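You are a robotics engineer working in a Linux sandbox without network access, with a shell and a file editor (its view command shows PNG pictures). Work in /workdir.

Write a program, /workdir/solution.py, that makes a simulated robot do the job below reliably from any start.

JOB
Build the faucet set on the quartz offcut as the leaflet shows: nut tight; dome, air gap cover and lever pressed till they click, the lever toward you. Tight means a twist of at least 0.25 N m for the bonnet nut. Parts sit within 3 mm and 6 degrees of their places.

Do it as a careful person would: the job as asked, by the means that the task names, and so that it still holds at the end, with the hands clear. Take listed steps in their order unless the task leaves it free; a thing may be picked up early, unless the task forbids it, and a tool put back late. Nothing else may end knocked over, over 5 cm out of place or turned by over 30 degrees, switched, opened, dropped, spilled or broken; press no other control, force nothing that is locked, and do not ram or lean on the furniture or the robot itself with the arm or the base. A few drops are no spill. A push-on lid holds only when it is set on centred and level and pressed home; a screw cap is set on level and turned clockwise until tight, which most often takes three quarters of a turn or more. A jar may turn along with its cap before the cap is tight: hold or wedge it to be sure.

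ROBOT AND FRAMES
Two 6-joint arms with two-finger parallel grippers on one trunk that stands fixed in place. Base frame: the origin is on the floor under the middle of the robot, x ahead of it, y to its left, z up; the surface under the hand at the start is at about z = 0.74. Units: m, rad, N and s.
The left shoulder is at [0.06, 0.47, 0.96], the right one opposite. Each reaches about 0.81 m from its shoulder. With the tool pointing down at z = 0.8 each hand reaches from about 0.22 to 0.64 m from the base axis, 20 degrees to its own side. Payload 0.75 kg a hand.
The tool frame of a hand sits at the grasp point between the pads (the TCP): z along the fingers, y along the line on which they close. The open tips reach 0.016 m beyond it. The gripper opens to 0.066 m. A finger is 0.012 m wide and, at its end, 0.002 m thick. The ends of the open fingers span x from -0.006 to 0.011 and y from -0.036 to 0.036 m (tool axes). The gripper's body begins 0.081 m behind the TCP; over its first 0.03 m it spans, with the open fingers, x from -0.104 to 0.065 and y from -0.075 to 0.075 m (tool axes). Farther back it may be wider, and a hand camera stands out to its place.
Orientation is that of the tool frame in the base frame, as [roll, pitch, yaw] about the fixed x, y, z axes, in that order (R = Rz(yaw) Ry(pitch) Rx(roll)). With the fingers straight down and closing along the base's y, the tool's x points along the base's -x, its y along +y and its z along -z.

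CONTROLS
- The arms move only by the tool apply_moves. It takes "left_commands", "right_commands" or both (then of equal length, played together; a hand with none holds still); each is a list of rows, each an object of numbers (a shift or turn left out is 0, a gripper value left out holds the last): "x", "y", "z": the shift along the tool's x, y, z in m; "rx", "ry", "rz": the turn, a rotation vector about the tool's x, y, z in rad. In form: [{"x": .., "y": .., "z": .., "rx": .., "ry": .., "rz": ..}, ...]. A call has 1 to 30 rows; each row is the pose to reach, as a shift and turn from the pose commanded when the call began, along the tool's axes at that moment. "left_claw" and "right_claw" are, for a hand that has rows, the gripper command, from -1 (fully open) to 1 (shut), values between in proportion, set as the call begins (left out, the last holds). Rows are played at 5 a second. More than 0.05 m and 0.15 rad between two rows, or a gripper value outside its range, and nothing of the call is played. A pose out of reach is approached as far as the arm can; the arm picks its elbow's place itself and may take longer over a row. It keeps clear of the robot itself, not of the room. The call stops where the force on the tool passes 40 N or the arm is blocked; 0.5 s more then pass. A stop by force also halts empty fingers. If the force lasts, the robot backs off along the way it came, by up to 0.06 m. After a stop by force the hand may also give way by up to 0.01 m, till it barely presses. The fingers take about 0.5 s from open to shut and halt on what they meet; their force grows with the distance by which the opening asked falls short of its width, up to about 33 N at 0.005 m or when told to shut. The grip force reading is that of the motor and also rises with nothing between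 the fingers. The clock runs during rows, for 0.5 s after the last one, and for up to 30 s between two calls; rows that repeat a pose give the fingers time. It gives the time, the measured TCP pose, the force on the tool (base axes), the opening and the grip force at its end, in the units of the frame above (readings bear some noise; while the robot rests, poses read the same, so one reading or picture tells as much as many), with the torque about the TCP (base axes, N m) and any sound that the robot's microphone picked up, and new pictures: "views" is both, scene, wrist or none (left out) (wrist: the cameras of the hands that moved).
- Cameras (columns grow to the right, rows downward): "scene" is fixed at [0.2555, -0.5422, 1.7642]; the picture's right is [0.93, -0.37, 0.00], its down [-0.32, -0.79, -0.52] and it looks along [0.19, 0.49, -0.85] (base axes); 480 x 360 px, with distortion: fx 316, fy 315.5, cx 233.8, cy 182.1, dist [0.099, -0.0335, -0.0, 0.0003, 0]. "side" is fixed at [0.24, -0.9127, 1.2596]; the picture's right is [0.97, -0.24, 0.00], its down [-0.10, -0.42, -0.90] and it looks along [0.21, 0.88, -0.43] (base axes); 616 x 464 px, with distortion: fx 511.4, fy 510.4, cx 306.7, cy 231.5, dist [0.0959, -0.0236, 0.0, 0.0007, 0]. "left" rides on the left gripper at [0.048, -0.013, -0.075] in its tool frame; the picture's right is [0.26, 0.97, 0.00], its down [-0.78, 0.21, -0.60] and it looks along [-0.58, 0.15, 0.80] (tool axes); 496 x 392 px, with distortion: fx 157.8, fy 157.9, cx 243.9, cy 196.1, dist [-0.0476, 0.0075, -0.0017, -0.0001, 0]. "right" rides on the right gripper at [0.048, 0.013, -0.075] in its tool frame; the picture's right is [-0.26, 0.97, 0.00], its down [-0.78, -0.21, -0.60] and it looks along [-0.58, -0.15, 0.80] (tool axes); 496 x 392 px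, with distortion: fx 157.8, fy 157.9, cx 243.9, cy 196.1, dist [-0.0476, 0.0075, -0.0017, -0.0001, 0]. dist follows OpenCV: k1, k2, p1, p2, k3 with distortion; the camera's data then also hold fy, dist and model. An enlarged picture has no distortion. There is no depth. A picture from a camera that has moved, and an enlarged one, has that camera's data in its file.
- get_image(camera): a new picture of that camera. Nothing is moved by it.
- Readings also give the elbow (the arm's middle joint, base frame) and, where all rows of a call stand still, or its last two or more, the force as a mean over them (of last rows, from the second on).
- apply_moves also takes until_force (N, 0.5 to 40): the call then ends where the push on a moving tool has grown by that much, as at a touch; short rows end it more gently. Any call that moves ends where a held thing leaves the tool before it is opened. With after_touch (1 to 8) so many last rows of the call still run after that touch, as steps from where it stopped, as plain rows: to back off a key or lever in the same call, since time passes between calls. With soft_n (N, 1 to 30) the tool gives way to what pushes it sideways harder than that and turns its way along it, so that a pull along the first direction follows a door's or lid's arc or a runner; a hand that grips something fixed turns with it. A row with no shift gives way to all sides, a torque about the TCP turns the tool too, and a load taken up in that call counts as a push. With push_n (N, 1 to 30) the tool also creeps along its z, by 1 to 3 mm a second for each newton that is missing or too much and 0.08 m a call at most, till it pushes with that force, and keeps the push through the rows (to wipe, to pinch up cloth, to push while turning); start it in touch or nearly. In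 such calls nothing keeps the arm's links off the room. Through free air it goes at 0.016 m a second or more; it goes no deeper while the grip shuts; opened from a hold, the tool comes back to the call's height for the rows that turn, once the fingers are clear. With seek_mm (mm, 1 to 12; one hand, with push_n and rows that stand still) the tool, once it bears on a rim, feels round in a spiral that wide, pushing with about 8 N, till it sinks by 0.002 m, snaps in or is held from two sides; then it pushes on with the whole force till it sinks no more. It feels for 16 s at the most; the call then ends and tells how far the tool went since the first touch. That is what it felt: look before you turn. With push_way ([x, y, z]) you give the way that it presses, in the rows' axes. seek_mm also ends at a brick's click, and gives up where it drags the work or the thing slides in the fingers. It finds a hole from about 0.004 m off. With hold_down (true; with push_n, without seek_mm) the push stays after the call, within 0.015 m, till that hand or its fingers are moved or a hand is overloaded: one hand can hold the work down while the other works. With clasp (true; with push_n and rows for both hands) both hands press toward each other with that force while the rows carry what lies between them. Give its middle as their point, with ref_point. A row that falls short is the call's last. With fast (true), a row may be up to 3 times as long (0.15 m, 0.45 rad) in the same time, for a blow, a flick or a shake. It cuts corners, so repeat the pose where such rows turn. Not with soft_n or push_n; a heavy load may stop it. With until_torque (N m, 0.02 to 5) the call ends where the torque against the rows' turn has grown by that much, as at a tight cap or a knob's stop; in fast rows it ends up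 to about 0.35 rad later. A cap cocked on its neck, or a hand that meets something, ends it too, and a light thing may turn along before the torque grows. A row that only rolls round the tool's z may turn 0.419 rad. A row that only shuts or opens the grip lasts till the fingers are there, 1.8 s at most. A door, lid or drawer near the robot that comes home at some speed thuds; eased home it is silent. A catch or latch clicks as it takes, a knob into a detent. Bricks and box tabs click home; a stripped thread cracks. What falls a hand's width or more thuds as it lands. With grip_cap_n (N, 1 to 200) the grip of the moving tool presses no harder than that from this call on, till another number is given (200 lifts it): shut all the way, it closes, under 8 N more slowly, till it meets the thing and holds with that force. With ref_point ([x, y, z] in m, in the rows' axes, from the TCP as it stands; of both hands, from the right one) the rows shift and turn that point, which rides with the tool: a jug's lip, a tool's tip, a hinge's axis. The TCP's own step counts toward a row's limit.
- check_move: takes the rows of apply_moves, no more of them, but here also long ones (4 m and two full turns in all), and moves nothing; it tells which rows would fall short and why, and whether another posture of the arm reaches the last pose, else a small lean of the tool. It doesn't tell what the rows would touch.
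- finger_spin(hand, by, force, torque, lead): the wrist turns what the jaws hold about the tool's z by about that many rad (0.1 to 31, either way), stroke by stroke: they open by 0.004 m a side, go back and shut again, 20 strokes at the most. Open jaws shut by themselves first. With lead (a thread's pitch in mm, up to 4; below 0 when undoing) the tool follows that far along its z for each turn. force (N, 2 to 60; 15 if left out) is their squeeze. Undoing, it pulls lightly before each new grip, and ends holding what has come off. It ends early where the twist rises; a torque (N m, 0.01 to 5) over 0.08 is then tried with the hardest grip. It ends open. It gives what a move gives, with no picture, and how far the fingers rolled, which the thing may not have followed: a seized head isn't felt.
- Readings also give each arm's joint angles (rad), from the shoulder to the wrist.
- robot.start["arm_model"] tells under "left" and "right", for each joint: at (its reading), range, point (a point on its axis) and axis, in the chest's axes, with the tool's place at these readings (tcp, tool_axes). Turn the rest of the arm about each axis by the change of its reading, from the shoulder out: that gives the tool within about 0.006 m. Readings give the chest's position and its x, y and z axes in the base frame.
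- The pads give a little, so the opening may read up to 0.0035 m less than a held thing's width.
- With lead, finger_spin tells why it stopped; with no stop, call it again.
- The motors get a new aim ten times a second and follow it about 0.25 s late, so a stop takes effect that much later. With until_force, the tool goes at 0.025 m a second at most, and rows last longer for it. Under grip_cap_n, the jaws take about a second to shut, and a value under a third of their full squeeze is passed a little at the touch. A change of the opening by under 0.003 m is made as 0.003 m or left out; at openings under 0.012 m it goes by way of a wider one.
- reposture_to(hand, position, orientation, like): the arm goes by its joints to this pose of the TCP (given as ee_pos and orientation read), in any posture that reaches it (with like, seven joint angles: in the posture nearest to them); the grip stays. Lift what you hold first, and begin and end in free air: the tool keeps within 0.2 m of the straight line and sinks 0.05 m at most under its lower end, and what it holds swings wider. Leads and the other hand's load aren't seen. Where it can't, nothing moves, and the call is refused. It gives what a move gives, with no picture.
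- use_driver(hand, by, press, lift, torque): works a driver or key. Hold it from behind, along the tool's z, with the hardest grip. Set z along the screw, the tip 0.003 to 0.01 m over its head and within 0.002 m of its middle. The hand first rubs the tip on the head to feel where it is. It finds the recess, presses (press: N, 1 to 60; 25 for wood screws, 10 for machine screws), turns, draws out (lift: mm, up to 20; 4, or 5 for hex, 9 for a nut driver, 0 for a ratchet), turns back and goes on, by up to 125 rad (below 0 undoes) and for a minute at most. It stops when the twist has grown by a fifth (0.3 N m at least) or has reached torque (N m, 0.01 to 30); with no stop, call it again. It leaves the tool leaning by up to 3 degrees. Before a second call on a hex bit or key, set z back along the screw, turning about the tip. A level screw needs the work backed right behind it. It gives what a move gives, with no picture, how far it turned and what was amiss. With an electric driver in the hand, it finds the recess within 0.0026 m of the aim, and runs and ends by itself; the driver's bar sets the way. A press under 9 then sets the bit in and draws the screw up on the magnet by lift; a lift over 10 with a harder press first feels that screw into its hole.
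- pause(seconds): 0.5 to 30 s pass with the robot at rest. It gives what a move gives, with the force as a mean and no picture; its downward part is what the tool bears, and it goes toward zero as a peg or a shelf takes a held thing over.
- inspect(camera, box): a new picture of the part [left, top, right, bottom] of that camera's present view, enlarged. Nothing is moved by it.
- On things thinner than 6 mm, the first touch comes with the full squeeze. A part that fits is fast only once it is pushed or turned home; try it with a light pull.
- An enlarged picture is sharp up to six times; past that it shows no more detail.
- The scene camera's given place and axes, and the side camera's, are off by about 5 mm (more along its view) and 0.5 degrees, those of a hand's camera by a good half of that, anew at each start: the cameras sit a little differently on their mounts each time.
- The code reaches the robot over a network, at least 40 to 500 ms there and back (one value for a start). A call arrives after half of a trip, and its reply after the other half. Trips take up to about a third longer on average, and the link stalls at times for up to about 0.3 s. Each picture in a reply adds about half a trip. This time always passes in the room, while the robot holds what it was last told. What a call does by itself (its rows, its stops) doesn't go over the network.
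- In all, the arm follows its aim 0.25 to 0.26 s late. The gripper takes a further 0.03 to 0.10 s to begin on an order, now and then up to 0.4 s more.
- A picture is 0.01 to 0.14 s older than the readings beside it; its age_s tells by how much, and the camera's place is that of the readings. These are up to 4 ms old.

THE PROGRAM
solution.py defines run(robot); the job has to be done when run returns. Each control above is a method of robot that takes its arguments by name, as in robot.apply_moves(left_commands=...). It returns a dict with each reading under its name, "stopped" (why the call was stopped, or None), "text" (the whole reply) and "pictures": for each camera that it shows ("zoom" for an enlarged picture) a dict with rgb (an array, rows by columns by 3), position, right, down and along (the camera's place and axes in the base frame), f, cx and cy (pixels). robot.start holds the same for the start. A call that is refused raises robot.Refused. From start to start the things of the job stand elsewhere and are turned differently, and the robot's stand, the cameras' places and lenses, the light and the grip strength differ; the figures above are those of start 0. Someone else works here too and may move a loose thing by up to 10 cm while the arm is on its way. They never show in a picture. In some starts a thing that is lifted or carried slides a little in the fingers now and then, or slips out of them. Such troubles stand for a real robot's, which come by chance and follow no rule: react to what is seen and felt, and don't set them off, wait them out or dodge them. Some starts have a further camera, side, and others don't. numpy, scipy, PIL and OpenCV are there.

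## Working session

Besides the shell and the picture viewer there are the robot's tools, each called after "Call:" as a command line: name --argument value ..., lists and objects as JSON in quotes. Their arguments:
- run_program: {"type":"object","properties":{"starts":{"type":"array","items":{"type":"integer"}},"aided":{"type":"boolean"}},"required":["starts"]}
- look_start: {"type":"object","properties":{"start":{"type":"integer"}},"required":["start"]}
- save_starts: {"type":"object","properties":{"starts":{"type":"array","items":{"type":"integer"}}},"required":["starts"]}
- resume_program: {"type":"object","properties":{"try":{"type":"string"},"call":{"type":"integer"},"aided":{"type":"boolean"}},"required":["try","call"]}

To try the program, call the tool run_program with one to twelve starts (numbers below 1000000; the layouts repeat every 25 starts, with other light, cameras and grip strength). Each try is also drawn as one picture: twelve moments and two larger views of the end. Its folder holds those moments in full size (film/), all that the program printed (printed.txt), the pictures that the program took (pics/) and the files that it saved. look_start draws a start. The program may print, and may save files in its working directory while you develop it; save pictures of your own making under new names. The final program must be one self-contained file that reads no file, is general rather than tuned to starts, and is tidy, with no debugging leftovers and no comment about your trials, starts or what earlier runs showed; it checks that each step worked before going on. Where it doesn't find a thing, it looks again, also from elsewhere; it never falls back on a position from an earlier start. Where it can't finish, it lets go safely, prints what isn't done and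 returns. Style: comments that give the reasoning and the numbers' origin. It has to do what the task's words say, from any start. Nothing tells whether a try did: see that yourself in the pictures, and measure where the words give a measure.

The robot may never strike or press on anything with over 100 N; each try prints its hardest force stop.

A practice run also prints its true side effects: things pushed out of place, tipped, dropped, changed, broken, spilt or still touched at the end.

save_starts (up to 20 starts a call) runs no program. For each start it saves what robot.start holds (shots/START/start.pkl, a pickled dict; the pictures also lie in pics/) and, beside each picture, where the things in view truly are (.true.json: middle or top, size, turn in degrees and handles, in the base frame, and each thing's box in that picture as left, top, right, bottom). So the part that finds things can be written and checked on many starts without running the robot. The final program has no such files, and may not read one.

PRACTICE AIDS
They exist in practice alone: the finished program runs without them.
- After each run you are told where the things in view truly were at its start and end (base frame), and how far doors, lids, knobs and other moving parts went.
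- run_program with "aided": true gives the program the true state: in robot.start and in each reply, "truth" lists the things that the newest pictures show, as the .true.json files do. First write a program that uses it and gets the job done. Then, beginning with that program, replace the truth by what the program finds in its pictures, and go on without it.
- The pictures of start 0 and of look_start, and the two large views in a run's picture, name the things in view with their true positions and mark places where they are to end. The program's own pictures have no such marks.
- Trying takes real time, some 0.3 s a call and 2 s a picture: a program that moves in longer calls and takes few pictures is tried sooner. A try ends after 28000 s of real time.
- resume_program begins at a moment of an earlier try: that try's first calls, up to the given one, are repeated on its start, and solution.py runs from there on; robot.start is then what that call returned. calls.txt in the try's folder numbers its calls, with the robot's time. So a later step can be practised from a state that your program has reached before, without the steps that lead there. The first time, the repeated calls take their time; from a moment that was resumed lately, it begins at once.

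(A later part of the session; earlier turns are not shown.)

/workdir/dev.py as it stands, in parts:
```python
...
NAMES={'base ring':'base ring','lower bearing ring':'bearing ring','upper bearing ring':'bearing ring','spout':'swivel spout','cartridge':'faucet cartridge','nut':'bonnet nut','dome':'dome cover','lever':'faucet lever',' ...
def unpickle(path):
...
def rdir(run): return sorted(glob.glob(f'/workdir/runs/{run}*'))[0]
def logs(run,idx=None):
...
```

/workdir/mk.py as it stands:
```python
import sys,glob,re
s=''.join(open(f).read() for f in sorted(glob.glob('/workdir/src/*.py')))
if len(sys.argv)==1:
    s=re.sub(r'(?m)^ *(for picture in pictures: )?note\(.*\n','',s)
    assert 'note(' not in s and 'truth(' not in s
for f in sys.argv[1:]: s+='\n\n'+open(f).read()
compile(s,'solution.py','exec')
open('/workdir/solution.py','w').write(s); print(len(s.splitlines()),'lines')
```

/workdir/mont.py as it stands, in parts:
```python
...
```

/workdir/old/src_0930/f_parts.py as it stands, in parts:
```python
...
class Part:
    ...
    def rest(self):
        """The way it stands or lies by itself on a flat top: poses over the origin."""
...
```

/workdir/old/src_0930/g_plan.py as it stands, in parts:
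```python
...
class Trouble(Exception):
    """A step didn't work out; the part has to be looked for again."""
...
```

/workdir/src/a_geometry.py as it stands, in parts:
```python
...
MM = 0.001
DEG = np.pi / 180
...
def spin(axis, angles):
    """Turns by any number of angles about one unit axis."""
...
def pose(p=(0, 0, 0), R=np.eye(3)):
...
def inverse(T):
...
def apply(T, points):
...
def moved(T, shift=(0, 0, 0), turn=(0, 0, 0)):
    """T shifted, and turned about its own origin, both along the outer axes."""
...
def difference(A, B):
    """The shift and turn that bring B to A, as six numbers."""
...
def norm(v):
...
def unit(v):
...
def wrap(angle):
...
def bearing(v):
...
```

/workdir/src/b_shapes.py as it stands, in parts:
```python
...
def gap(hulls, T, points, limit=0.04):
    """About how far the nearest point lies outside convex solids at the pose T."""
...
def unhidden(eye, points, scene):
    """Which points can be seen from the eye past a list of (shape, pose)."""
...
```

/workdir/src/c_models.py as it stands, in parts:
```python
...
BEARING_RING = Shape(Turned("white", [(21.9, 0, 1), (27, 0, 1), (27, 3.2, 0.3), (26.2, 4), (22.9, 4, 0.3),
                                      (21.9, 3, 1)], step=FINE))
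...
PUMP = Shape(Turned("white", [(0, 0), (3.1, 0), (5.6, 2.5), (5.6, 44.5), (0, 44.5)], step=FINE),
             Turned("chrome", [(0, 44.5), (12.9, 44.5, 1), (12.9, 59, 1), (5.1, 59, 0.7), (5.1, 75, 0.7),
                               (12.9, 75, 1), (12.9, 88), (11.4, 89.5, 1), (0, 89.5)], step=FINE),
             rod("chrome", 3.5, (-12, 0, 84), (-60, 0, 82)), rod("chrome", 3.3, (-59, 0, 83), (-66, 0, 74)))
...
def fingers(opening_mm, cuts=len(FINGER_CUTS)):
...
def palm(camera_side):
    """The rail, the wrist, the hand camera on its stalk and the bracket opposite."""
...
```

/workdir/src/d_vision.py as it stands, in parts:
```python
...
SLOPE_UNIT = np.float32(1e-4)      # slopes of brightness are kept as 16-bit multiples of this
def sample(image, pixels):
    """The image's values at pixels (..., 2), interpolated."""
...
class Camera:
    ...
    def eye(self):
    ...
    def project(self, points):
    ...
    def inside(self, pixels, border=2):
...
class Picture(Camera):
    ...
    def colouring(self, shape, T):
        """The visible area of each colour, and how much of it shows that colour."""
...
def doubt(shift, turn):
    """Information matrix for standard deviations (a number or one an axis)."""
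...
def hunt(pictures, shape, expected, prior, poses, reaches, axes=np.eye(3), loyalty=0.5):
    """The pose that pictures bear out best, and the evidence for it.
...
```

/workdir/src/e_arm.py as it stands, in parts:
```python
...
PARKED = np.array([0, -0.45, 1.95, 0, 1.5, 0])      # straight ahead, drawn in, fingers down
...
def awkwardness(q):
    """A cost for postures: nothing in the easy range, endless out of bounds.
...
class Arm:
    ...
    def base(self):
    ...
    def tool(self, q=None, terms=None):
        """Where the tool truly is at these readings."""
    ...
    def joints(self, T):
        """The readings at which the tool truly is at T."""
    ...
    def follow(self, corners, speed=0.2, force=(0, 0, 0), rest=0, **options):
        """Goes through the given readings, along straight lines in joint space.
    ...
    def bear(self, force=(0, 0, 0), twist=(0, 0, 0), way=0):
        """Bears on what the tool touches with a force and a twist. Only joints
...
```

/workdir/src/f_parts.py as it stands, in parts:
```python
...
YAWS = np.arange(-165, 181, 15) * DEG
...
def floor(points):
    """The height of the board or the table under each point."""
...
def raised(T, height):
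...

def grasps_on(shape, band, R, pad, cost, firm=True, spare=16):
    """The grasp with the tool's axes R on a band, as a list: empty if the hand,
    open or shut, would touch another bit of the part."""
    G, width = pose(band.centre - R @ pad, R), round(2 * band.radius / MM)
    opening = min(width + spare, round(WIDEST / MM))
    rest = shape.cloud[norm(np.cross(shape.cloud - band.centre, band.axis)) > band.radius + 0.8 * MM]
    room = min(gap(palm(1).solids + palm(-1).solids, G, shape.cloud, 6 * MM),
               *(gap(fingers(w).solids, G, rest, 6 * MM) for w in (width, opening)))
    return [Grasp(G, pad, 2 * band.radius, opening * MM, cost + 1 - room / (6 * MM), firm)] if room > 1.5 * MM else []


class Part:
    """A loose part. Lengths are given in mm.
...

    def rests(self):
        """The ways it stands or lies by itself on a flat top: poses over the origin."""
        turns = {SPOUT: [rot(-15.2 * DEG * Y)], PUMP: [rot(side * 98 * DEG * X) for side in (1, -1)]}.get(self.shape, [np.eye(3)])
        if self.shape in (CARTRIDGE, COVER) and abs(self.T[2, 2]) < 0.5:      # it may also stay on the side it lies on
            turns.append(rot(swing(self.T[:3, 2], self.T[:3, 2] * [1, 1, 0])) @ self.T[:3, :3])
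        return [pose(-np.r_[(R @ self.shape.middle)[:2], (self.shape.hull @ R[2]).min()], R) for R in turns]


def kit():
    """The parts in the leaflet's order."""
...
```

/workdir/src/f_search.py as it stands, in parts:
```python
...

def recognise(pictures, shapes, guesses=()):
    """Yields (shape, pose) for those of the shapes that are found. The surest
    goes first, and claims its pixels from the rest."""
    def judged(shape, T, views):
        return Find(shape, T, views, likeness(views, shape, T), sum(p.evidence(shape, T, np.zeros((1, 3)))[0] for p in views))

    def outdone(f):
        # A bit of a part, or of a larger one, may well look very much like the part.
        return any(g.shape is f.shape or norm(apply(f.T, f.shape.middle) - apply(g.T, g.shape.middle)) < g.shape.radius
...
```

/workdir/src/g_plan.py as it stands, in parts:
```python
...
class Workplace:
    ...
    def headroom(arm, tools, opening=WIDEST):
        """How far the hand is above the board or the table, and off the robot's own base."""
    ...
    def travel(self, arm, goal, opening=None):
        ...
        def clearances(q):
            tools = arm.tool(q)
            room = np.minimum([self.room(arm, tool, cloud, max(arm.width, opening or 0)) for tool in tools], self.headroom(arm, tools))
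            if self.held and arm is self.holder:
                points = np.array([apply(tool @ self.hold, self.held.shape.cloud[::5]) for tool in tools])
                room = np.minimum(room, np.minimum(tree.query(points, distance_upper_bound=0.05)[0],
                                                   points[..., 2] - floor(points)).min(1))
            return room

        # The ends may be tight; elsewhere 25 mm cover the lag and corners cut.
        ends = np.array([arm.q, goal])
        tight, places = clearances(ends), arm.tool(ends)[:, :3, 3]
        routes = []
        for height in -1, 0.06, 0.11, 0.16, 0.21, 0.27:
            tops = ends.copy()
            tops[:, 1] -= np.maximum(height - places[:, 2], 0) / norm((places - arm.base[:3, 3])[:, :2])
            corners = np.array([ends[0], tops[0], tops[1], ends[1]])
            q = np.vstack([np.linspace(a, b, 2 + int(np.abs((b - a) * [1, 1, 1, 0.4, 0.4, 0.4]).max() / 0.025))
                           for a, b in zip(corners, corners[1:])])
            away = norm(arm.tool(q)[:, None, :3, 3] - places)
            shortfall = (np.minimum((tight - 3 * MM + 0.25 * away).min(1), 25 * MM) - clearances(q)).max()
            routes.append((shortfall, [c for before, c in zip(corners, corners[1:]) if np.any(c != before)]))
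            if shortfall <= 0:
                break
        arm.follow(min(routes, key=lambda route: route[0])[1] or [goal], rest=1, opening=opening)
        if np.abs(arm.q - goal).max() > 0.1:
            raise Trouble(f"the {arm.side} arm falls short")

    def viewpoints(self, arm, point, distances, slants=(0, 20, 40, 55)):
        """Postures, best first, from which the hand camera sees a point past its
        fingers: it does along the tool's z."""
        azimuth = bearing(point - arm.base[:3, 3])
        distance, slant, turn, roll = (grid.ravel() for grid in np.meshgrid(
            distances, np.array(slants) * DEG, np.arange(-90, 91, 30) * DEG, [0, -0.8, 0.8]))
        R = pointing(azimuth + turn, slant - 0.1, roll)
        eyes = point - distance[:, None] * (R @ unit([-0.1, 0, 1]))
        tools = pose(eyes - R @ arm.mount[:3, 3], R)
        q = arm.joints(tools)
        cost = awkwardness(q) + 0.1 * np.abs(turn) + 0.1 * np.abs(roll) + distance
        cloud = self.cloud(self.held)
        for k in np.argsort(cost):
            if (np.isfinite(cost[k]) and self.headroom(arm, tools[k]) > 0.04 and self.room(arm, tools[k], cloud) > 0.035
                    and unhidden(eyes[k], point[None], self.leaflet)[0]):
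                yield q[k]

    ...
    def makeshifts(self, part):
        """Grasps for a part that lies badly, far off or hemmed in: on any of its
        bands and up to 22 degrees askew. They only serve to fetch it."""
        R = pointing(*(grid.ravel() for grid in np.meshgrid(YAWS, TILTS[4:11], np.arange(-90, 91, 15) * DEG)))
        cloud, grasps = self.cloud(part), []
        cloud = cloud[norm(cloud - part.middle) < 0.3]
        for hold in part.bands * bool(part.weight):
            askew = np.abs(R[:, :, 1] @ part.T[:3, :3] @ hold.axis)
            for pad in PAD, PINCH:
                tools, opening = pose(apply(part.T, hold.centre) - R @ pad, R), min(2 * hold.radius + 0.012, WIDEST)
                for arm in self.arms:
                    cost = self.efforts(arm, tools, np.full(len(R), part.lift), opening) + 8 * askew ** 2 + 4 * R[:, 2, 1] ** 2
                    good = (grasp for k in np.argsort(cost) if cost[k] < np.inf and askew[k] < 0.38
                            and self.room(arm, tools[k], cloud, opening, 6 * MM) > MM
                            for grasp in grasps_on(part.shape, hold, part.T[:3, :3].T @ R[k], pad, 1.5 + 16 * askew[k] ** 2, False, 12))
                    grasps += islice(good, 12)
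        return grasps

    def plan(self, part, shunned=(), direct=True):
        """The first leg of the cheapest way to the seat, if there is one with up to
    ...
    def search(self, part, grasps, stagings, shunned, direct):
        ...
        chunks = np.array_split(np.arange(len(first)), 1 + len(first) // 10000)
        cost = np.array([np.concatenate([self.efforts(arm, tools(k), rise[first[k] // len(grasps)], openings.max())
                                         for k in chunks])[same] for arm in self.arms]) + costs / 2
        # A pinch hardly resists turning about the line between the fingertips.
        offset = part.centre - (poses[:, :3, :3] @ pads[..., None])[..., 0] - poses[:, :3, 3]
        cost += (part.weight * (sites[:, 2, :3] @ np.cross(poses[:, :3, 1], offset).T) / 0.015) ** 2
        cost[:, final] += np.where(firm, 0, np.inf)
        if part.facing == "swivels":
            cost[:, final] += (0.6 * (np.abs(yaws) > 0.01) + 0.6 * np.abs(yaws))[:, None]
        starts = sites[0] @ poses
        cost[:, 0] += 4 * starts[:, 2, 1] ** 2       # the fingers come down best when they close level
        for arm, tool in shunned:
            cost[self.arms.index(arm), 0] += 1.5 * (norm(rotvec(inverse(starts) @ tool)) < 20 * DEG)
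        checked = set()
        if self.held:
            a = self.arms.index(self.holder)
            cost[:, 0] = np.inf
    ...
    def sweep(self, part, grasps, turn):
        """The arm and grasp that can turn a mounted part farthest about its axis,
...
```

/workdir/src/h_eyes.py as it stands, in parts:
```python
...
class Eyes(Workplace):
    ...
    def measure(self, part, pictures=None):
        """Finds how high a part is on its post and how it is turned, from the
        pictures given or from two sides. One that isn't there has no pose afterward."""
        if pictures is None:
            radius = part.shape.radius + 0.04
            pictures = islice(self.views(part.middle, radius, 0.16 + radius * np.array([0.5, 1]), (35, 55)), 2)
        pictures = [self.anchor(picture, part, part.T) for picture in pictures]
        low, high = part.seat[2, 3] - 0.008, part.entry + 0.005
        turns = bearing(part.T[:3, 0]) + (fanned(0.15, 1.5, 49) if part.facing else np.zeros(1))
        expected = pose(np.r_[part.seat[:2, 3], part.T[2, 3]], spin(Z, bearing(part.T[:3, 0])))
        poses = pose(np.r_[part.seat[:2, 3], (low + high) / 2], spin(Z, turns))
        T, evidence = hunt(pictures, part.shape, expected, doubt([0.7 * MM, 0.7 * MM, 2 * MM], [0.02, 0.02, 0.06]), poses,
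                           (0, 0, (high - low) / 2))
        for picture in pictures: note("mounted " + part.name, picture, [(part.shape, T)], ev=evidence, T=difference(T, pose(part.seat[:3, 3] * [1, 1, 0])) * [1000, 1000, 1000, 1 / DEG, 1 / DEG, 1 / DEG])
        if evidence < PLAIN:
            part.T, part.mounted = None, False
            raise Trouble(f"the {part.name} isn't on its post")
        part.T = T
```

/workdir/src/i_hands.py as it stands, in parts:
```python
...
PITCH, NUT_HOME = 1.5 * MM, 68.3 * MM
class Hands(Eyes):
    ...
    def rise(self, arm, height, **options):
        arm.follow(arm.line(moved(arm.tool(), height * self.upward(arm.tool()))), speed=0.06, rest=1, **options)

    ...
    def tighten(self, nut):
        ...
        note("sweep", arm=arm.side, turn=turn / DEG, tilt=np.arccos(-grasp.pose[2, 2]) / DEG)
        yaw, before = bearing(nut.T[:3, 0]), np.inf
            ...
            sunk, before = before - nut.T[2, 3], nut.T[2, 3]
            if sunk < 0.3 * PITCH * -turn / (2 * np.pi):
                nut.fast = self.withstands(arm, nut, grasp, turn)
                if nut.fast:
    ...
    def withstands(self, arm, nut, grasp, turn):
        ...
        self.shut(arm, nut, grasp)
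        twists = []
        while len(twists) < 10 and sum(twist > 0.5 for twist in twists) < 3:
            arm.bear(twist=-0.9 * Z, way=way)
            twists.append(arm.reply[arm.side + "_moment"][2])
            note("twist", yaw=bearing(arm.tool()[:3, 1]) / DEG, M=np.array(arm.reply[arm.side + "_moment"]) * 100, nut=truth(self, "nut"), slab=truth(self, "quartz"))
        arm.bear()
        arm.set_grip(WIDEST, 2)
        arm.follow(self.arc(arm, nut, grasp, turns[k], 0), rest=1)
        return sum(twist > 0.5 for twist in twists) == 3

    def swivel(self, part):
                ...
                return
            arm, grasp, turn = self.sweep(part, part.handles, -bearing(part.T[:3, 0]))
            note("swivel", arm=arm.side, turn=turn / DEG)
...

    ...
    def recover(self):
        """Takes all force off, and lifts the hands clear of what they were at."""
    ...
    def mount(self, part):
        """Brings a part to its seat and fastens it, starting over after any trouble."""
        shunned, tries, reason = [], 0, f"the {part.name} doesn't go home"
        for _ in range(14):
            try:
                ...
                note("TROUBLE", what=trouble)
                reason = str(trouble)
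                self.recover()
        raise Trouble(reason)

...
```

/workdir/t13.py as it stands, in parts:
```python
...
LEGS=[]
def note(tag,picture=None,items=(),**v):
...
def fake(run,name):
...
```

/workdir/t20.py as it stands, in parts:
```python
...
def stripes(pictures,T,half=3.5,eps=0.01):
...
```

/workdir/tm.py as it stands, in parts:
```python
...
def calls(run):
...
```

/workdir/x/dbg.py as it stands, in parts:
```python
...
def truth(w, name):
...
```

```bash
cd /workdir; cat > t21.py <<'EOF'
from dev import *
import re
seat=pose([0,0,0.0618])
for run in sorted(glob.glob('runs/019_*')+glob.glob('runs/020_*')):
    run=run[5:]; s=run
    for name in ('spout','upper bearing ring','cartridge'):
        ids=[int(re.match(r'\[(\d+)\] #(\d+)',l)[2]) for l in open(rdir(run)+'/notes.txt') if 'mounted '+name in l]
        if name=='spout':
            first=[int(re.match(r'\[(\d+)\] #(\d+)',l)[2]) for l in open(rdir(run)+'/notes.txt') if 'mounted upper' in l][0]
            ids=[i for i in ids if i<first]
        ids=ids[-2:]
        L=logs(run,ids); pics=[L[i] for i in ids]
        for p in pics:
            p.scene=[(sh,T) for sh,T in p.scene if not (sh is BEARING_RING and T[2,3]>0.05)]
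            if name!='upper bearing ring': p.scene+=p.items[:1]
        low,high=seat[2,3]-0.008,0.081
        T,ev=hunt(pics,BEARING_RING,seat,doubt([0.7*MM,0.7*MM,2*MM],[0.02,0.02,0.06]),pose([0,0,(low+high)/2])[None],(0,0,(high-low)/2))
        area,agr=sum(p.colouring(BEARING_RING,T).sum(1) for p in pics)
        s+=f' | z {T[2,3]*1000:5.1f} ev {ev:4.1f} col {agr/area:.2f}'
    print(s,flush=True)
EOF
timeout 550 python t21.py
```

```text
019_start150 | z  64.0 ev  3.1 col 0.22 | z  62.5 ev 12.2 col 0.94 | z  62.3 ev  8.9 col 0.90
019_start151 | z  64.5 ev  3.6 col 0.11 | z  61.7 ev 12.6 col 0.88 | z  62.4 ev  8.5 col 0.90
019_start154 | z  64.1 ev  3.9 col 0.15 | z  62.9 ev 11.4 col 0.93 | z  62.5 ev  9.7 col 0.87
019_start163 | z  65.5 ev  3.9 col 0.11 | z  62.4 ev 12.2 col 0.88 | z  62.2 ev  8.8 col 0.89
020_start178 | z  63.8 ev  3.5 col 0.18 | z  62.6 ev 11.5 col 0.94 | z  61.9 ev  9.2 col 0.87
020_start181 | z  63.4 ev  3.4 col 0.18 | z  62.6 ev 13.2 col 0.89 | z  62.2 ev  8.7 col 0.92
020_start182 | z  64.7 ev  3.3 col 0.14 | z  62.0 ev 11.0 col 0.44 | z  61.2 ev  6.5 col 0.29
020_start183 | z  63.8 ev  3.6 col 0.16 | z  62.1 ev 12.9 col 0.92 | z  62.4 ev  9.1 col 0.90
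020_start184 | z  62.0 ev  4.3 col 0.36 | z  62.4 ev 13.1 col 0.90 | z  62.3 ev  9.0 col 0.90
020_start185 | z  64.6 ev  3.2 col 0.16 | z  62.2 ev 11.5 col 0.92 | z  62.0 ev  8.0 col 0.89
020_start186 | z  62.7 ev  4.5 col 0.30 | z  62.7 ev 13.4 col 0.90 | z  62.2 ev  9.0 col 0.93
020_start187 | z  64.3 ev  3.1 col 0.21 | z  61.9 ev 13.2 col 0.88 | z  62.3 ev  8.9 col 0.91
020_start188 | z  64.5 ev  3.6 col 0.17 | z  62.3 ev 11.1 col 0.90 | z  62.5 ev  9.3 col 0.90
020_start191 | z  64.9 ev  4.5 col 0.23 | z  62.4 ev 13.9 col 0.90 | z  62.2 ev  9.0 col 0.92
020_start194 | z  63.5 ev  3.4 col 0.12 | z  62.5 ev 12.2 col 0.90 | z  62.3 ev  8.3 col 0.91
```

```bash
cd /workdir; python - <<'EOF'
import re
def sub(f,a,b):
    s=open(f).read(); assert s.count(a)==1,(f,a,s.count(a)); open(f,'w').write(s.replace(a,b))

s=open('src/g_plan.py').read()
i=s.index('        # The ends may be tight; elsewhere 25 mm'); j=s.index('        if np.abs(arm.q - goal).max() > 0.1:')
s=s[:i]+'''        def risk(corners):
            """The share of the clearance wanted that is missing at the worst spot."""
            q = np.vstack([np.linspace(a, b, 2 + int(np.abs((b - a) * [1, 1, 1, 0.4, 0.4, 0.4]).max() / 0.025))
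                           for a, b in pairwise(corners)])
            # The ends may be tight; elsewhere 25 mm cover the lag and corners cut.
            wanted = np.minimum((tight - 3 * MM + 0.25 * norm(arm.tool(q)[:, None, :3, 3] - places)).min(1), 25 * MM)
            return ((wanted - clearances(q)) / (np.maximum(wanted, 0) + 5 * MM)).max()

        def lifted(q, height):
            place = arm.tool(q)[:3, 3]
            return q - np.eye(6)[1] * max(height - place[2], 0) / norm((place - arm.base[:3, 3])[:2])

        def way_out(end):
            if risk([end, lifted(end, 0.21)]) < 0.15:
                return end
            steps = arm.joints(moved(arm.tool(end), 0.045 * np.vstack([spin(Z, YAWS[2::3])[..., 0], Z])))
            return min([end, *steps[awkwardness(steps) < np.inf]], key=lambda q: risk([end, q, lifted(q, 0.21)]))

        def routes():
            for leave in (lambda end: end), way_out:
                first, last = map(leave, ends)
                for height in -1, 0.06, 0.11, 0.16, 0.21, 0.27:
                    yield np.array([ends[0], first, lifted(first, height), lifted(last, height), last, ends[1]])

        ends = np.array([arm.q, goal])
        tight, places = clearances(ends), arm.tool(ends)[:, :3, 3]
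        least, best = np.inf, None
        for count, route in enumerate(routes()):
            if least > (0 if count < 6 else 0.15):
                least, best = min((least, best), (risk(route), route), key=lambda choice: choice[0])
            else:
                break
        if least > 0.15: note("   risky", risk=least, aside=[bool(np.any(best[0] != best[1])), bool(np.any(best[4] != best[5]))], tight=tight * 1000)
        corners = [corner for before, corner in pairwise(best) if np.any(corner != before)]
        arm.follow(corners or [goal], speed=0.2 if least < 0.5 else 0.07, rest=1, opening=opening)
'''+s[j:]
open('src/g_plan.py','w').write(s)
EOF
sed -n 38,95p src/g_plan.py
```

```text
    @staticmethod
    def room(arm, tool, cloud, opening=WIDEST, limit=0.04):
        """How far the hand is from the nearest point of the cloud."""
        return gap(fingers(round(opening / MM)).solids + arm.palm.solids, tool, cloud, limit)

    def travel(self, arm, goal, opening=None):
        """Goes to a posture, raising the arm at the shoulder as far as it takes
        to pass over everything."""
        for other in self.arms:
            if other is not arm and not other.parked and goal is not PARKED:
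                self.travel(other, PARKED)
        cloud = self.cloud(self.held)
        tree = cKDTree(cloud)

        def clearances(q):
            tools = arm.tool(q)
            room = np.minimum([self.room(arm, tool, cloud, max(arm.width, opening or 0)) for tool in tools], self.headroom(arm, tools))
            if self.held and arm is self.holder:
                points = np.array([apply(tool @ self.hold, self.held.shape.cloud[::5]) for tool in tools])
                room = np.minimum(room, np.minimum(tree.query(points, distance_upper_bound=0.05)[0],
                                                   points[..., 2] - floor(points)).min(1))
            return room

        def risk(corners):
            """The share of the clearance wanted that is missing at the worst spot."""
            q = np.vstack([np.linspace(a, b, 2 + int(np.abs((b - a) * [1, 1, 1, 0.4, 0.4, 0.4]).max() / 0.025))
                           for a, b in pairwise(corners)])
            # The ends may be tight; elsewhere 25 mm cover the lag and corners cut.
            wanted = np.minimum((tight - 3 * MM + 0.25 * norm(arm.tool(q)[:, None, :3, 3] - places)).min(1), 25 * MM)
            return ((wanted - clearances(q)) / (np.maximum(wanted, 0) + 5 * MM)).max()

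        def lifted(q, height):
            place = arm.tool(q)[:3, 3]
            return q - np.eye(6)[1] * max(height - place[2], 0) / norm((place - arm.base[:3, 3])[:2])

        def way_out(end):
            if risk([end, lifted(end, 0.21)]) < 0.15:
                return end
            steps = arm.joints(moved(arm.tool(end), 0.045 * np.vstack([spin(Z, YAWS[2::3])[..., 0], Z])))
            return min([end, *steps[awkwardness(steps) < np.inf]], key=lambda q: risk([end, q, lifted(q, 0.21)]))

        def routes():
            for leave in (lambda end: end), way_out:
                first, last = map(leave, ends)
                for height in -1, 0.06, 0.11, 0.16, 0.21, 0.27:
                    yield np.array([ends[0], first, lifted(first, height), lifted(last, height), last, ends[1]])

        ends = np.array([arm.q, goal])
        tight, places = clearances(ends), arm.tool(ends)[:, :3, 3]
        least, best = np.inf, None
        for count, route in enumerate(routes()):
            if least > (0 if count < 6 else 0.15):
                least, best = min((least, best), (risk(route), route), key=lambda choice: choice[0])
            else:
                break
        if least > 0.15: note("   risky", risk=least, aside=[bool(np.any(best[0] != best[1])), bool(np.any(best[4] != best[5]))], tight=tight * 1000)
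        corners = [corner for before, corner in pairwise(best) if np.any(corner != before)]
```

```bash
cd /workdir; python - <<'EOF'
def sub(f,a,b):
    s=open(f).read(); assert s.count(a)==1,(f,a,s.count(a)); open(f,'w').write(s.replace(a,b))

s=open('src/g_plan.py').read()
i=s.index('    def travel(self'); j=s.index('    def viewpoints(')
s=s[:i]+'''    def route(self, arm, goal, opening):
        """The risk and the corners of the safest way to a posture. The arm is raised
        at the shoulder as far as it takes to pass over everything; under an
        overhang it steps aside first."""
        def clearances(q):
            tools = arm.tool(q)
            room = np.minimum([self.room(arm, tool, cloud, opening) for tool in tools], self.headroom(arm, tools))
            if self.held and arm is self.holder:
                points = np.array([apply(tool @ self.hold, self.held.shape.cloud[::5]) for tool in tools])
                room = np.minimum(room, np.minimum(tree.query(points, distance_upper_bound=0.05)[0],
                                                   points[..., 2] - floor(points)).min(1))
            return room

        def risk(corners):
            """The share of the clearance wanted that is missing at the worst spot."""
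            q = np.vstack([np.linspace(a, b, 2 + int(np.abs((b - a) * [1, 1, 1, 0.4, 0.4, 0.4]).max() / 0.025))
                           for a, b in pairwise(corners)])
            # The ends may be tight; elsewhere 25 mm cover the lag and corners cut.
            wanted = np.minimum((tight - 3 * MM + 0.25 * norm(arm.tool(q)[:, None, :3, 3] - places)).min(1), 25 * MM)
            return ((wanted - clearances(q)) / (np.maximum(wanted, 0) + 5 * MM)).max()

        def lifted(q, height):
            place = arm.tool(q)[:3, 3]
            return q - np.eye(6)[1] * max(height - place[2], 0) / norm((place - arm.base[:3, 3])[:2])

        def way_out(end):
            if risk([end, lifted(end, 0.21)]) < 0.15:
                return end
            steps = arm.joints(moved(arm.tool(end), 0.045 * np.vstack([spin(Z, YAWS[2::3])[..., 0], Z])))
            return min([end, *steps[awkwardness(steps) < np.inf]], key=lambda q: risk([end, q, lifted(q, 0.21)]))

        cloud, ends = self.cloud(self.held), np.array([arm.q, goal])
        tree, least, best = cKDTree(cloud), np.inf, None
        tight, places = clearances(ends), arm.tool(ends)[:, :3, 3]
        for aside in False, True:
            first, last = map(way_out, ends) if aside else ends
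            for height in -1, 0.06, 0.11, 0.16, 0.21, 0.27:
                corners = np.array([ends[0], first, lifted(first, height), lifted(last, height), last, ends[1]])
                if least > 0:
                    least, best = min((least, best), (risk(corners), corners), key=lambda choice: choice[0])
            if least < 0.15:
                break
        if aside: note("   risky", risk=least, aside=[bool(np.any(best[0] != best[1])), bool(np.any(best[4] != best[5]))], tight=tight * 1000)
        return least, [corner for before, corner in pairwise(best) if np.any(corner != before)] or [goal]

    def travel(self, arm, goal, opening=None):
        """Goes to a posture, with the other arm drawn back; slowly if the way is narrow."""
        for other in self.arms:
            if other is not arm and not other.parked and goal is not PARKED:
                self.travel(other, PARKED)
        risk, corners = self.route(arm, goal, max(arm.width, opening or 0))
        arm.follow(corners, speed=0.2 if risk < 0.35 else 0.07, rest=1, opening=opening)
        if np.abs(arm.q - goal).max() > 0.1:
            raise Trouble(f"the {arm.side} arm falls short")

'''+s[j:]
open('src/g_plan.py','w').write(s)
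sub('mk.py',"(for picture in pictures: )?","(for picture in pictures: |if aside: )?")

# grasps: the open hand has to be able to come and go from above
sub('src/f_parts.py','''def grasps_on(shape, band, R, pad, cost, firm=True, spare=16):
    """The grasp with the tool's axes R on a band, as a list: empty if the hand,
    open or shut, would touch another bit of the part."""''','''def upward(R, up=Z):
    """The way up along which fingers with the axes R leave a part without rubbing on it."""
    return unit(up - (up @ R[:3, 1]) * R[:3, 1])


def grasps_on(shape, band, R, pad, cost, firm=True, spare=16, up=Z):
    """The grasp with the tool's axes R on a band, as a list: empty if the hand
    would touch another bit of the part, there or on its way down."""''')
sub('src/f_parts.py','''    room = min(gap(palm(1).solids + palm(-1).solids, G, shape.cloud, 6 * MM),
               *(gap(fingers(w).solids, G, rest, 6 * MM) for w in (width, opening)))
    return''','''    room = min(gap(palm(1).solids + palm(-1).solids, G, shape.cloud, 6 * MM),
               *(gap(fingers(w).solids, G, rest, 6 * MM) for w in (width, opening)))
    shadow = (rest[::3] - np.arange(8, 70, 8)[:, None, None] * MM * upward(R, up)).reshape(-1, 3)
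    if room > 1.5 * MM:
        room = min(room, gap(fingers(opening).solids, G, shadow, 8 * MM) - 2 * MM)
    return''')
sub('src/g_plan.py','''for grasp in grasps_on(part.shape, hold, part.T[:3, :3].T @ R[k], pad, 1.5 + 16 * askew[k] ** 2, False, 12))''',
'''for grasp in grasps_on(part.shape, hold, part.T[:3, :3].T @ R[k], pad, 1.5 + 16 * askew[k] ** 2,
                                                   firm=False, spare=12, up=part.T[2, :3]))''')
sub('src/i_hands.py','''    @staticmethod
    def upward(tool):
        """The way up along which fingers leave a part without rubbing on it."""
        return unit(Z - tool[2, 1] * tool[:3, 1])

''','')
s=open('src/i_hands.py').read().replace('self.upward(','upward('); open('src/i_hands.py','w').write(s)

# the pump's way round
sub('src/f_parts.py','''    def rests(self):''','''    def misturn(self, yaw):
        """How far it has to be turned back from a yaw. The pump's nozzle can't swing past the faucet."""
        return wrap(yaw - np.pi / 2) + np.pi / 2 if self.shape is PUMP else yaw

    def rests(self):''')
sub('src/g_plan.py','0.6 * np.abs(yaws))[:, None]','0.6 * np.abs(part.misturn(yaws)))[:, None]')
sub('src/i_hands.py','self.sweep(part, part.handles, -bearing(part.T[:3, 0]))','self.sweep(part, part.handles, -part.misturn(bearing(part.T[:3, 0])))')
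EOF
cat > t22.py <<'EOF'
from dev import *
t=time.time(); P=kit(); print(time.time()-t)
for p in P: print(p.name,len(p.grasps),len(p.handles),len(p.presses), round(np.mean([g.cost for g in p.grasps]),2))
EOF
timeout 300 python t22.py; mkdir -p /tmp/o; sed 's#/workdir/src#/workdir/old/src_020#' dev.py > dev_old.py; sed 's/from dev /from dev_old /' t22.py > t22o.py; timeout 300 python t22o.py
```

```text
4.078770399093628
base ring 672 672 0 0.3
lower bearing ring 672 672 0 0.38
spout 284 308 0 0.23
upper bearing ring 672 672 0 0.38
cartridge 529 529 0 0.41
nut 336 336 0 0.09
dome 336 336 120 0.31
lever 123 123 120 0.26
air gap cover 672 672 120 0.09
soap pump 245 245 0 0.26
3.302849769592285
base ring 672 672 0 0.3
lower bearing ring 672 672 0 0.38
spout 284 308 0 0.23
upper bearing ring 672 672 0 0.38
cartridge 529 529 0 0.41
nut 336 336 0 0.09
dome 336 336 120 0.31
lever 123 123 120 0.26
air gap cover 672 672 120 0.09
soap pump 309 309 0 0.2
```

```bash
cd /workdir; python - <<'EOF'
def sub(f,a,b):
    s=open(f).read(); assert s.count(a)==1,(f,a,s.count(a)); open(f,'w').write(s.replace(a,b))

sub('src/f_search.py','''def recognise(pictures''','''def nozzle_turned(pictures, T):
    """The upright pump's pose T, turned to where its nozzle shows.

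    The thin chrome tube has hardly any outline, but its reflections run along
    it as stripes. So each way is scored by the share of the pictures' slopes
    that stay the same along it: 1 or more for the nozzle, under 0.7 elsewhere.
    """
    turns = np.arange(-180, 180, 0.5) * DEG
    lines = apply(T, np.linspace((-16, 0, 83.8), (-57, 0, 82.1), 30) * MM @ spin(Z, turns).swapaxes(1, 2))
    score = np.zeros(len(turns))
    for picture in pictures:
        aside = unit(np.cross(lines[:, -1:] - lines[:, :1], lines - picture.eye))
        pixels = picture.project(lines[:, :, None] + np.linspace(-3, 3, 9)[:, None] * MM * aside[:, :, None])
        seen = unhidden(picture.eye, lines.reshape(-1, 3), picture.scene).reshape(len(turns), -1, 1) & picture.inside(pixels)
        dx, dy = (sample(slope[..., 0], pixels) * SLOPE_UNIT * seen for slope in picture.slopes)
        along = unit(pixels[:, -1:] - pixels[:, :1])
        across = dx * along[..., 1] - dy * along[..., 0]
        score += (across.mean(1) ** 2).mean(1) / ((dx ** 2 + dy ** 2).mean((1, 2)) + 0.01 ** 2)
    return T @ pose(R=spin(Z, turns[score.argmax()])) if score.max() > 0.7 else T


def recognise(pictures''')
sub('src/h_eyes.py','''                           (0, 0, (high - low) / 2))
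''','''                           (0, 0, (high - low) / 2))
        if part.shape is PUMP:
            T = nozzle_turned(pictures, pose(T[:3, 3], spin(Z, bearing(T[:3, 0]))) if T[2, 2] > np.cos(5 * DEG) else T)
''')

sub('src/i_hands.py','if sunk < 0.3 * PITCH','if sunk < 0.5 * PITCH')
sub('src/i_hands.py','''        twists = []
        while len(twists) < 10 and sum(twist > 0.5 for twist in twists) < 3:
''','''        # The nut has twelve flats, and even this grip slips on a corner: within 30 degrees it meets a flat.
        twists, start = [], arm.tool()
        while len(twists) < 25 and sum(twist > 0.5 for twist in twists) < 3 and (
                len(twists) < 10 or norm(difference(arm.tool(), start)[3:]) < 30 * DEG):
''')
sub('src/i_hands.py','''        shunned, tries, reason = [], 0, f"the {part.name} doesn't go home"
''','''        shunned, tries, losses, reason = [], 0, 0, f"the {part.name} doesn't go home"
''')
sub('src/i_hands.py','''                reason = str(trouble)
                self.recover()
''','''                reason, losses = str(trouble), losses + (part.T is None)
                self.recover()
                if losses > 3:
                    break
''')
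EOF
grep -h "twist" runs/020_start18[2358]/notes.txt | cut -c1-110 | head -70
```

```text
[558] twist yaw=129.66 M=[-80. -31.  36.] nut=[([569. -69. 887.] 8.00 0)] slab=[([569. -69. 817.] -92.00 0)]
[559] twist yaw=128.30 M=[-73. -48.  31.] nut=[([569. -69. 887.] 8.00 0)] slab=[([569. -69. 817.] -92.00 0)]
[560] twist yaw=126.91 M=[-43. -67.  39.] nut=[([569. -69. 887.] 8.00 0)] slab=[([569. -69. 817.] -92.00 0)]
[561] twist yaw=125.59 M=[-85. -49.  12.] nut=[([569. -69. 887.] 8.00 0)] slab=[([569. -69. 817.] -92.00 0)]
[562] twist yaw=124.01 M=[-41. -49.  34.] nut=[([569. -69. 887.] 8.00 0)] slab=[([569. -69. 817.] -92.00 0)]
[563] twist yaw=122.46 M=[-33. -48.  43.] nut=[([569. -69. 887.] 8.00 0)] slab=[([569. -69. 817.] -92.00 0)]
[564] twist yaw=121.27 M=[-65. -45.  31.] nut=[([569. -69. 887.] 8.00 0)] slab=[([569. -69. 817.] -92.00 0)]
[565] twist yaw=119.82 M=[-36. -55.  49.] nut=[([569. -69. 887.] 8.00 0)] slab=[([569. -69. 817.] -92.00 0)]
[566] twist yaw=118.63 M=[-55. -41.  48.] nut=[([569. -69. 887.] 8.00 0)] slab=[([569. -69. 817.] -92.00 0)]
[567] twist yaw=117.57 M=[-39. -68.  54.] nut=[([569. -69. 887.] 8.00 0)] slab=[([569. -69. 817.] -92.00 0)]
[591] twist yaw=137.51 M=[-78. -30.  86.] nut=[([562. -73. 887.] 3.00 0)] slab=[([562. -73. 817.] -95.00 0)]
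[592] twist yaw=136.91 M=[-92. -28.  83.] nut=[([562. -73. 887.] 3.00 0)] slab=[([562. -73. 817.] -95.00 0)]
[593] twist yaw=136.20 M=[-32. -40. 108.] nut=[([562. -73. 887.] 2.00 0)] slab=[([562. -73. 817.] -95.00 0)]
[460] twist yaw=139.44 M=[-45. -60.  59.] nut=[([525. -15. 887.] -168.00 0)] slab=[([525. -15. 817.] -90.00 0)
[461] twist yaw=138.79 M=[-87. -52.  65.] nut=[([525. -15. 887.] -168.00 0)] slab=[([525. -15. 817.] -90.00 0)
[462] twist yaw=137.68 M=[-49. -70.  49.] nut=[([525. -15. 887.] -169.00 0)] slab=[([525. -15. 817.] -90.00 0)
[463] twist yaw=136.55 M=[-72. -38.  48.] nut=[([525. -15. 887.] -169.00 0)] slab=[([525. -15. 817.] -90.00 0)
[464] twist yaw=135.57 M=[-42. -69.  47.] nut=[([525. -15. 887.] -169.00 0)] slab=[([525. -15. 817.] -90.00 0)
[465] twist yaw=134.46 M=[-79. -39.  41.] nut=[([525. -15. 887.] -170.00 0)] slab=[([525. -15. 817.] -90.00 0)
[466] twist yaw=133.35 M=[-41. -66.  47.] nut=[([525. -15. 887.] -170.00 0)] slab=[([525. -15. 817.] -90.00 0)
[467] twist yaw=131.89 M=[-44. -44.  36.] nut=[([525. -15. 887.] -170.00 0)] slab=[([525. -15. 817.] -90.00 0)
[468] twist yaw=130.36 M=[-51. -34.  37.] nut=[([525. -15. 887.] -170.00 0)] slab=[([525. -15. 817.] -90.00 0)
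[469] twist yaw=128.88 M=[-66. -30.  32.] nut=[([525. -15. 887.] -170.00 0)] slab=[([525. -15. 817.] -90.00 0)
[493] twist yaw=139.79 M=[-48. -70.  77.] nut=[([525. -15. 887.] -172.00 0)] slab=[([525. -15. 817.] -90.00 0)
[494] twist yaw=138.87 M=[-67. -40.  78.] nut=[([525. -15. 887.] -172.00 0)] slab=[([525. -15. 817.] -90.00 0)
[495] twist yaw=138.26 M=[-50. -69.  75.] nut=[([525. -15. 887.] -173.00 0)] slab=[([525. -15. 817.] -90.00 0)
[474] twist yaw=134.38 M=[-39. -69.  51.] nut=[([523. -14. 887.] 131.00 0)] slab=[([523. -14. 817.] -90.00 0)]
[475] twist yaw=132.94 M=[-30. -46.  52.] nut=[([523. -14. 887.] 131.00 0)] slab=[([523. -14. 817.] -90.00 0)]
[476] twist yaw=131.98 M=[-62. -71.  46.] nut=[([523. -14. 887.] 130.00 0)] slab=[([523. -14. 817.] -90.00 0)]
[477] twist yaw=130.91 M=[-55. -79.  31.] nut=[([523. -14. 887.] 130.00 0)] slab=[([523. -14. 817.] -90.00 0)]
[478] twist yaw=129.14 M=[-27. -60.  41.] nut=[([523. -14. 887.] 130.00 0)] slab=[([523. -14. 817.] -90.00 0)]
[479] twist yaw=127.37 M=[ -9. -50.  43.] nut=[([523. -14. 887.] 130.00 0)] slab=[([523. -14. 817.] -90.00 0)]
[480] twist yaw=125.95 M=[-56. -73.  29.] nut=[([523. -14. 887.] 130.00 0)] slab=[([523. -14. 817.] -90.00 0)]
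[481] twist yaw=124.87 M=[-68. -68.  30.] nut=[([523. -14. 887.] 130.00 0)] slab=[([523. -14. 817.] -90.00 0)]
[482] twist yaw=123.67 M=[-55. -74.  27.] nut=[([523. -14. 887.] 130.00 0)] slab=[([523. -14. 817.] -90.00 0)]
[483] twist yaw=121.69 M=[-30. -21.  34.] nut=[([523. -14. 887.] 130.00 0)] slab=[([523. -14. 817.] -90.00 0)]
[509] twist yaw=134.76 M=[-50. -77.  55.] nut=[([523. -14. 887.] 129.00 0)] slab=[([523. -14. 817.] -90.00 0)]
[510] twist yaw=133.70 M=[-61. -77.  52.] nut=[([523. -14. 887.] 129.00 0)] slab=[([523. -14. 817.] -90.00 0)]
[511] twist yaw=132.38 M=[-51. -80.  44.] nut=[([523. -14. 887.] 129.00 0)] slab=[([523. -14. 817.] -90.00 0)]
[512] twist yaw=131.03 M=[-43. -73.  45.] nut=[([523. -14. 887.] 129.00 0)] slab=[([523. -14. 817.] -90.00 0)]
[513] twist yaw=129.80 M=[-45. -76.  46.] nut=[([523. -14. 887.] 129.00 0)] slab=[([523. -14. 817.] -90.00 0)]
[514] twist yaw=128.42 M=[-39. -77.  45.] nut=[([523. -14. 887.] 129.00 0)] slab=[([523. -14. 817.] -90.00 0)]
[515] twist yaw=126.93 M=[-34. -67.  48.] nut=[([523. -14. 887.] 129.00 0)] slab=[([523. -14. 817.] -90.00 0)]
[516] twist yaw=125.39 M=[-30. -58.  47.] nut=[([523. -14. 887.] 128.00 0)] slab=[([523. -14. 817.] -90.00 0)]
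[517] twist yaw=123.79 M=[-23. -70.  48.] nut=[([523. -14. 887.] 128.00 0)] slab=[([523. -14. 817.] -90.00 0)]
[518] twist yaw=122.49 M=[-80. -64.  30.] nut=[([523. -14. 887.] 128.00 0)] slab=[([523. -14. 817.] -90.00 0)]
[535] twist yaw=134.82 M=[-48. -50.  85.] nut=[([523. -14. 887.] 128.00 0)] slab=[([523. -14. 817.] -90.00 0)]
[536] twist yaw=133.72 M=[-47. -75.  64.] nut=[([523. -14. 887.] 128.00 0)] slab=[([523. -14. 817.] -90.00 0)]
[537] twist yaw=132.65 M=[-39. -75.  69.] nut=[([523. -14. 887.] 127.00 0)] slab=[([523. -14. 817.] -90.00 0)]
[468] twist yaw=139.49 M=[-44. -72.   5.] nut=[([524. -16. 887.] -87.00 0)] slab=[([524. -16. 817.] -90.00 0)]
[469] twist yaw=138.53 M=[-57. -67.  35.] nut=[([524. -16. 887.] -87.00 0)] slab=[([524. -16. 817.] -90.00 0)]
[470] twist yaw=137.84 M=[-86. -68.  46.] nut=[([524. -16. 887.] -87.00 0)] slab=[([524. -16. 817.] -90.00 0)]
[471] twist yaw=136.98 M=[-59. -73.  31.] nut=[([524. -16. 887.] -88.00 0)] slab=[([524. -16. 817.] -90.00 0)]
[472] twist yaw=136.55 M=[-76. -94.  28.] nut=[([524. -16. 887.] -88.00 0)] slab=[([524. -16. 817.] -90.00 0)]
[473] twist yaw=135.99 M=[-96. -69.  45.] nut=[([524. -16. 887.] -88.00 0)] slab=[([524. -16. 817.] -90.00 0)]
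[474] twist yaw=135.34 M=[-77. -99.  31.] nut=[([524. -16. 887.] -88.00 0)] slab=[([524. -16. 817.] -90.00 0)]
[475] twist yaw=135.07 M=[-107.  -75.   56.] nut=[([525. -16. 887.] -88.00 0)] slab=[([525. -16. 817.] -90.00 
[476] twist yaw=134.86 M=[-99. -68.  43.] nut=[([525. -16. 887.] -88.00 0)] slab=[([525. -16. 817.] -90.00 0)]
[477] twist yaw=134.05 M=[-56. -86.  33.] nut=[([525. -16. 887.] -89.00 0)] slab=[([525. -16. 817.] -90.00 0)]
[491] twist yaw=138.72 M=[-53. -42.  24.] nut=[([525. -16. 887.] -89.00 0)] slab=[([525. -16. 817.] -90.00 0)]
[492] twist yaw=137.68 M=[-62. -83.  16.] nut=[([525. -16. 887.] -89.00 0)] slab=[([525. -16. 817.] -90.00 0)]
[493] twist yaw=136.61 M=[-75. -62.  22.] nut=[([525. -16. 887.] -89.00 0)] slab=[([525. -16. 817.] -90.00 0)]
[494] twist yaw=135.66 M=[-69. -90.  13.] nut=[([525. -16. 887.] -89.00 0)] slab=[([525. -16. 817.] -90.00 0)]
[495] twist yaw=135.34 M=[-109.  -78.   56.] nut=[([525. -16. 887.] -89.00 0)] slab=[([525. -16. 817.] -90.00 
[496] twist yaw=135.17 M=[-111.  -78.   41.] nut=[([525. -16. 887.] -89.00 0)] slab=[([525. -16. 817.] -90.00 
[497] twist yaw=134.68 M=[-85. -91.  19.] nut=[([525. -16. 887.] -90.00 0)] slab=[([525. -16. 817.] -90.00 0)]
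[498] twist yaw=134.20 M=[-98. -68.  48.] nut=[([525. -16. 887.] -90.00 0)] slab=[([525. -16. 817.] -90.00 0)]
[499] twist yaw=133.08 M=[-80. -51.  37.] nut=[([525. -16. 887.] -90.00 0)] slab=[([525. -16. 817.] -90.00 0)]
[500] twist yaw=132.24 M=[-54. -78.  38.] nut=[([525. -16. 887.] -90.00 0)] slab=[([525. -16. 817.] -90.00 0)]
[516] twist yaw=138.77 M=[-37. -37.  39.] nut=[([525. -16. 887.] -90.00 0)] slab=[([525. -16. 817.] -90.00 0)]
```

```bash
cd /workdir; python - <<'EOF'
def sub(f,a,b):
    s=open(f).read(); assert s.count(a)==1,(f,a,s.count(a)); open(f,'w').write(s.replace(a,b))
sub('src/i_hands.py','''        twists, start = [], arm.tool()
        while len(twists) < 25 and sum(twist > 0.5 for twist in twists) < 3 and (
                len(twists) < 10 or norm(difference(arm.tool(), start)[3:]) < 30 * DEG):
            arm.bear(twist=-0.9 * Z, way=way)
            twists.append(arm.reply[arm.side + "_moment"][2])
''','''        start, firm = arm.tool(), 0
        for _ in range(25):
            arm.bear(twist=-0.9 * Z, way=way)
            firm += arm.reply[arm.side + "_moment"][2] > 0.5
''')
sub('src/i_hands.py','''slab=truth(self, "quartz"))
''','''slab=truth(self, "quartz"))
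            if firm == 3 or difference(start, arm.tool())[5] > 30 * DEG:
                break
''')
sub('src/i_hands.py','return sum(twist > 0.5 for twist in twists) == 3','return firm == 3')
EOF
cat > t23.py <<'EOF'
from t13 import *
import re
# 1. the escape
w=fake('020_start182','done3'); p=w.parts[4]
L=w.plan(p); print(LEGS[-1]); arm,grasp,site,final=L
def show(arm,goal):
    t=time.time(); r,c=w.route(arm,goal,0.066 if not w.held else grasp.width); print('risk',round(r,2),'t',round(time.time()-t,1),'from',arm.tool()[:3,3]*1000); print((arm.tool(np.array(c))[:,:3,3]*1000).round())
tool=p.T@grasp.pose; arm.q=PARKED
show(arm,arm.joints(raised(tool,0.03-tool[2,3]+max(0,apply(p.T,p.shape.hull)[:,2].max()))))
w.held,w.hold,w.grasp,w.holder=p,inverse(grasp.pose),grasp,arm; arm.q=arm.joints(raised(tool,p.lift)); arm.width=grasp.width
L=w.plan(p); print(LEGS[-1]); _,_,site,final=L
show(arm,arm.joints(raised(site,p.clear+0.012-site[2,3] if final else 0.03)@grasp.pose))
# 2. stripes
for run in sorted(glob.glob('runs/019_*')+glob.glob('runs/020_*')):
    run=run[5:]; name='soap pump'
    lines=[l for l in open(rdir(run)+'/notes.txt') if 'mounted '+name in l]
    if not lines: continue
    C={c[0]:c for c in unpickle(rdir(run)+'/calls.pkl')}
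    ids=[(int(re.match(r'\[(\d+)\] #(\d+)',l)[1]),int(re.match(r'\[(\d+)\] #(\d+)',l)[2])) for l in lines]
    L=logs(run,[i for _,i in ids]); s=run
    for (c,i),(c2,j) in zip(ids[::2],ids[1::2]):
        pics=[L[i],L[j]]
        tr=[t for k in range(c,c-8,-1) for t in (C[k][3].get('truth') or []) if t['name']==NAMES[name]]
        sl=[t for k in range(c,c-8,-1) for t in (C[k][3].get('truth') or []) if 'quartz' in t['name']]
        true=wrap((tr[0]['yaw']-sl[0]['yaw'])*DEG)/DEG; old=pics[0].items[0][1]
        new=nozzle_turned(pics,old)
        s+=f' | {true:4.0f}: {bearing(old[:3,0])/DEG-true:5.1f} -> {bearing(new[:3,0])/DEG-true:5.1f}'
    print(s,flush=True)
EOF
timeout 550 python t23.py
```

```text
[('left', '', 57, 58, [0.0, 0.0], 0, np.float64(0.9), np.float64(1.2))]
risk -0.25 t 0.1 from [-261.466  538.778  271.067]
[[-114.   28.   49.]]
[('left', '', 57, 58, [0.0, 0.0], 0, np.float64(0.0), np.float64(1.2))]
risk -0.02 t 2.8 from [-114.463   27.532   31.92 ]
[[-114.   73.   32.]
 [-107.   67.  208.]
 [  -6.    4.  210.]
 [  -4.    2.  144.]]
019_start150 |  114:   3.0 ->   2.0 |   -6:  -0.1 ->  -1.6 |   -2:   0.6 ->  -0.4 |   -2:   0.4 ->  -1.1
019_start151 |  112:   1.8 ->   1.8 |   -3:   0.5 ->   1.0 |   -3:   0.5 ->   1.0
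019_start154 |  111:   4.6 ->   3.6 |   -6:  -0.6 ->  -1.6 |    2:   0.4 ->  -1.6 |    2:   0.5 ->  -1.5
020_start178 |  122: -30.2 ->   1.8 |  122: -29.0 ->   3.0 |  122:   2.9 ->   2.9 |   -3:  -0.5 ->  -2.0 |    1:   1.1 ->   1.1 |    1:  -0.3 ->  -0.3
020_start181 |  111:   3.9 ->   2.9 |  111:   3.9 ->   2.9 |   -7:   6.4 ->  -2.1 |   -7:  -2.7 ->  -2.2 |    4:   1.6 ->   1.1 |    2:   0.1 ->   1.1
020_start182 |  123:   2.9 ->   1.9 |   -4:  -0.4 ->  -0.4 |    0:  -0.5 ->  -0.5 |    0:  -0.1 ->  -0.6
020_start183 |   17:  79.7 ->  79.7
020_start184 |  114:   2.8 ->   2.3 |   -5:  -1.0 ->  -1.0 |    0:   0.2 ->   0.2 |    0:  -0.1 ->   0.4
020_start185 |  112: -30.8 ->   3.2 |  112:   4.1 ->   2.6 |   -5:  -0.5 ->  -1.5 |    0:   0.8 ->  -1.2 |    0:   0.7 ->  -0.3
020_start186 | -145:   0.4 ->   0.4 |  -67:  69.3 ->  -2.7 |  -67:  69.1 ->  -2.4
020_start187 |  126:   4.4 ->   1.9 |   78:   1.3 ->   0.3 |   -4:  -0.1 ->   1.4 |    1:   0.3 ->   0.8 |    1:  -0.6 ->   0.4
020_start188 |    0:   0.3 ->  -0.7 |    0:   1.0 ->  -0.0
020_start191 |  114: -20.6 ->   3.0 |   19:  -4.8 ->   0.2 |    5:   1.0 ->   0.5 |    2:  -0.2 ->   0.3 |    2:  -2.8 ->  -1.3
020_start194 |  115: -16.2 ->   2.3 |   18:  -3.0 ->  -1.0 |    3:  -1.1 ->  -1.1 |    3:   0.3 ->   0.3 |   -1:  -0.7 ->  -1.2
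```

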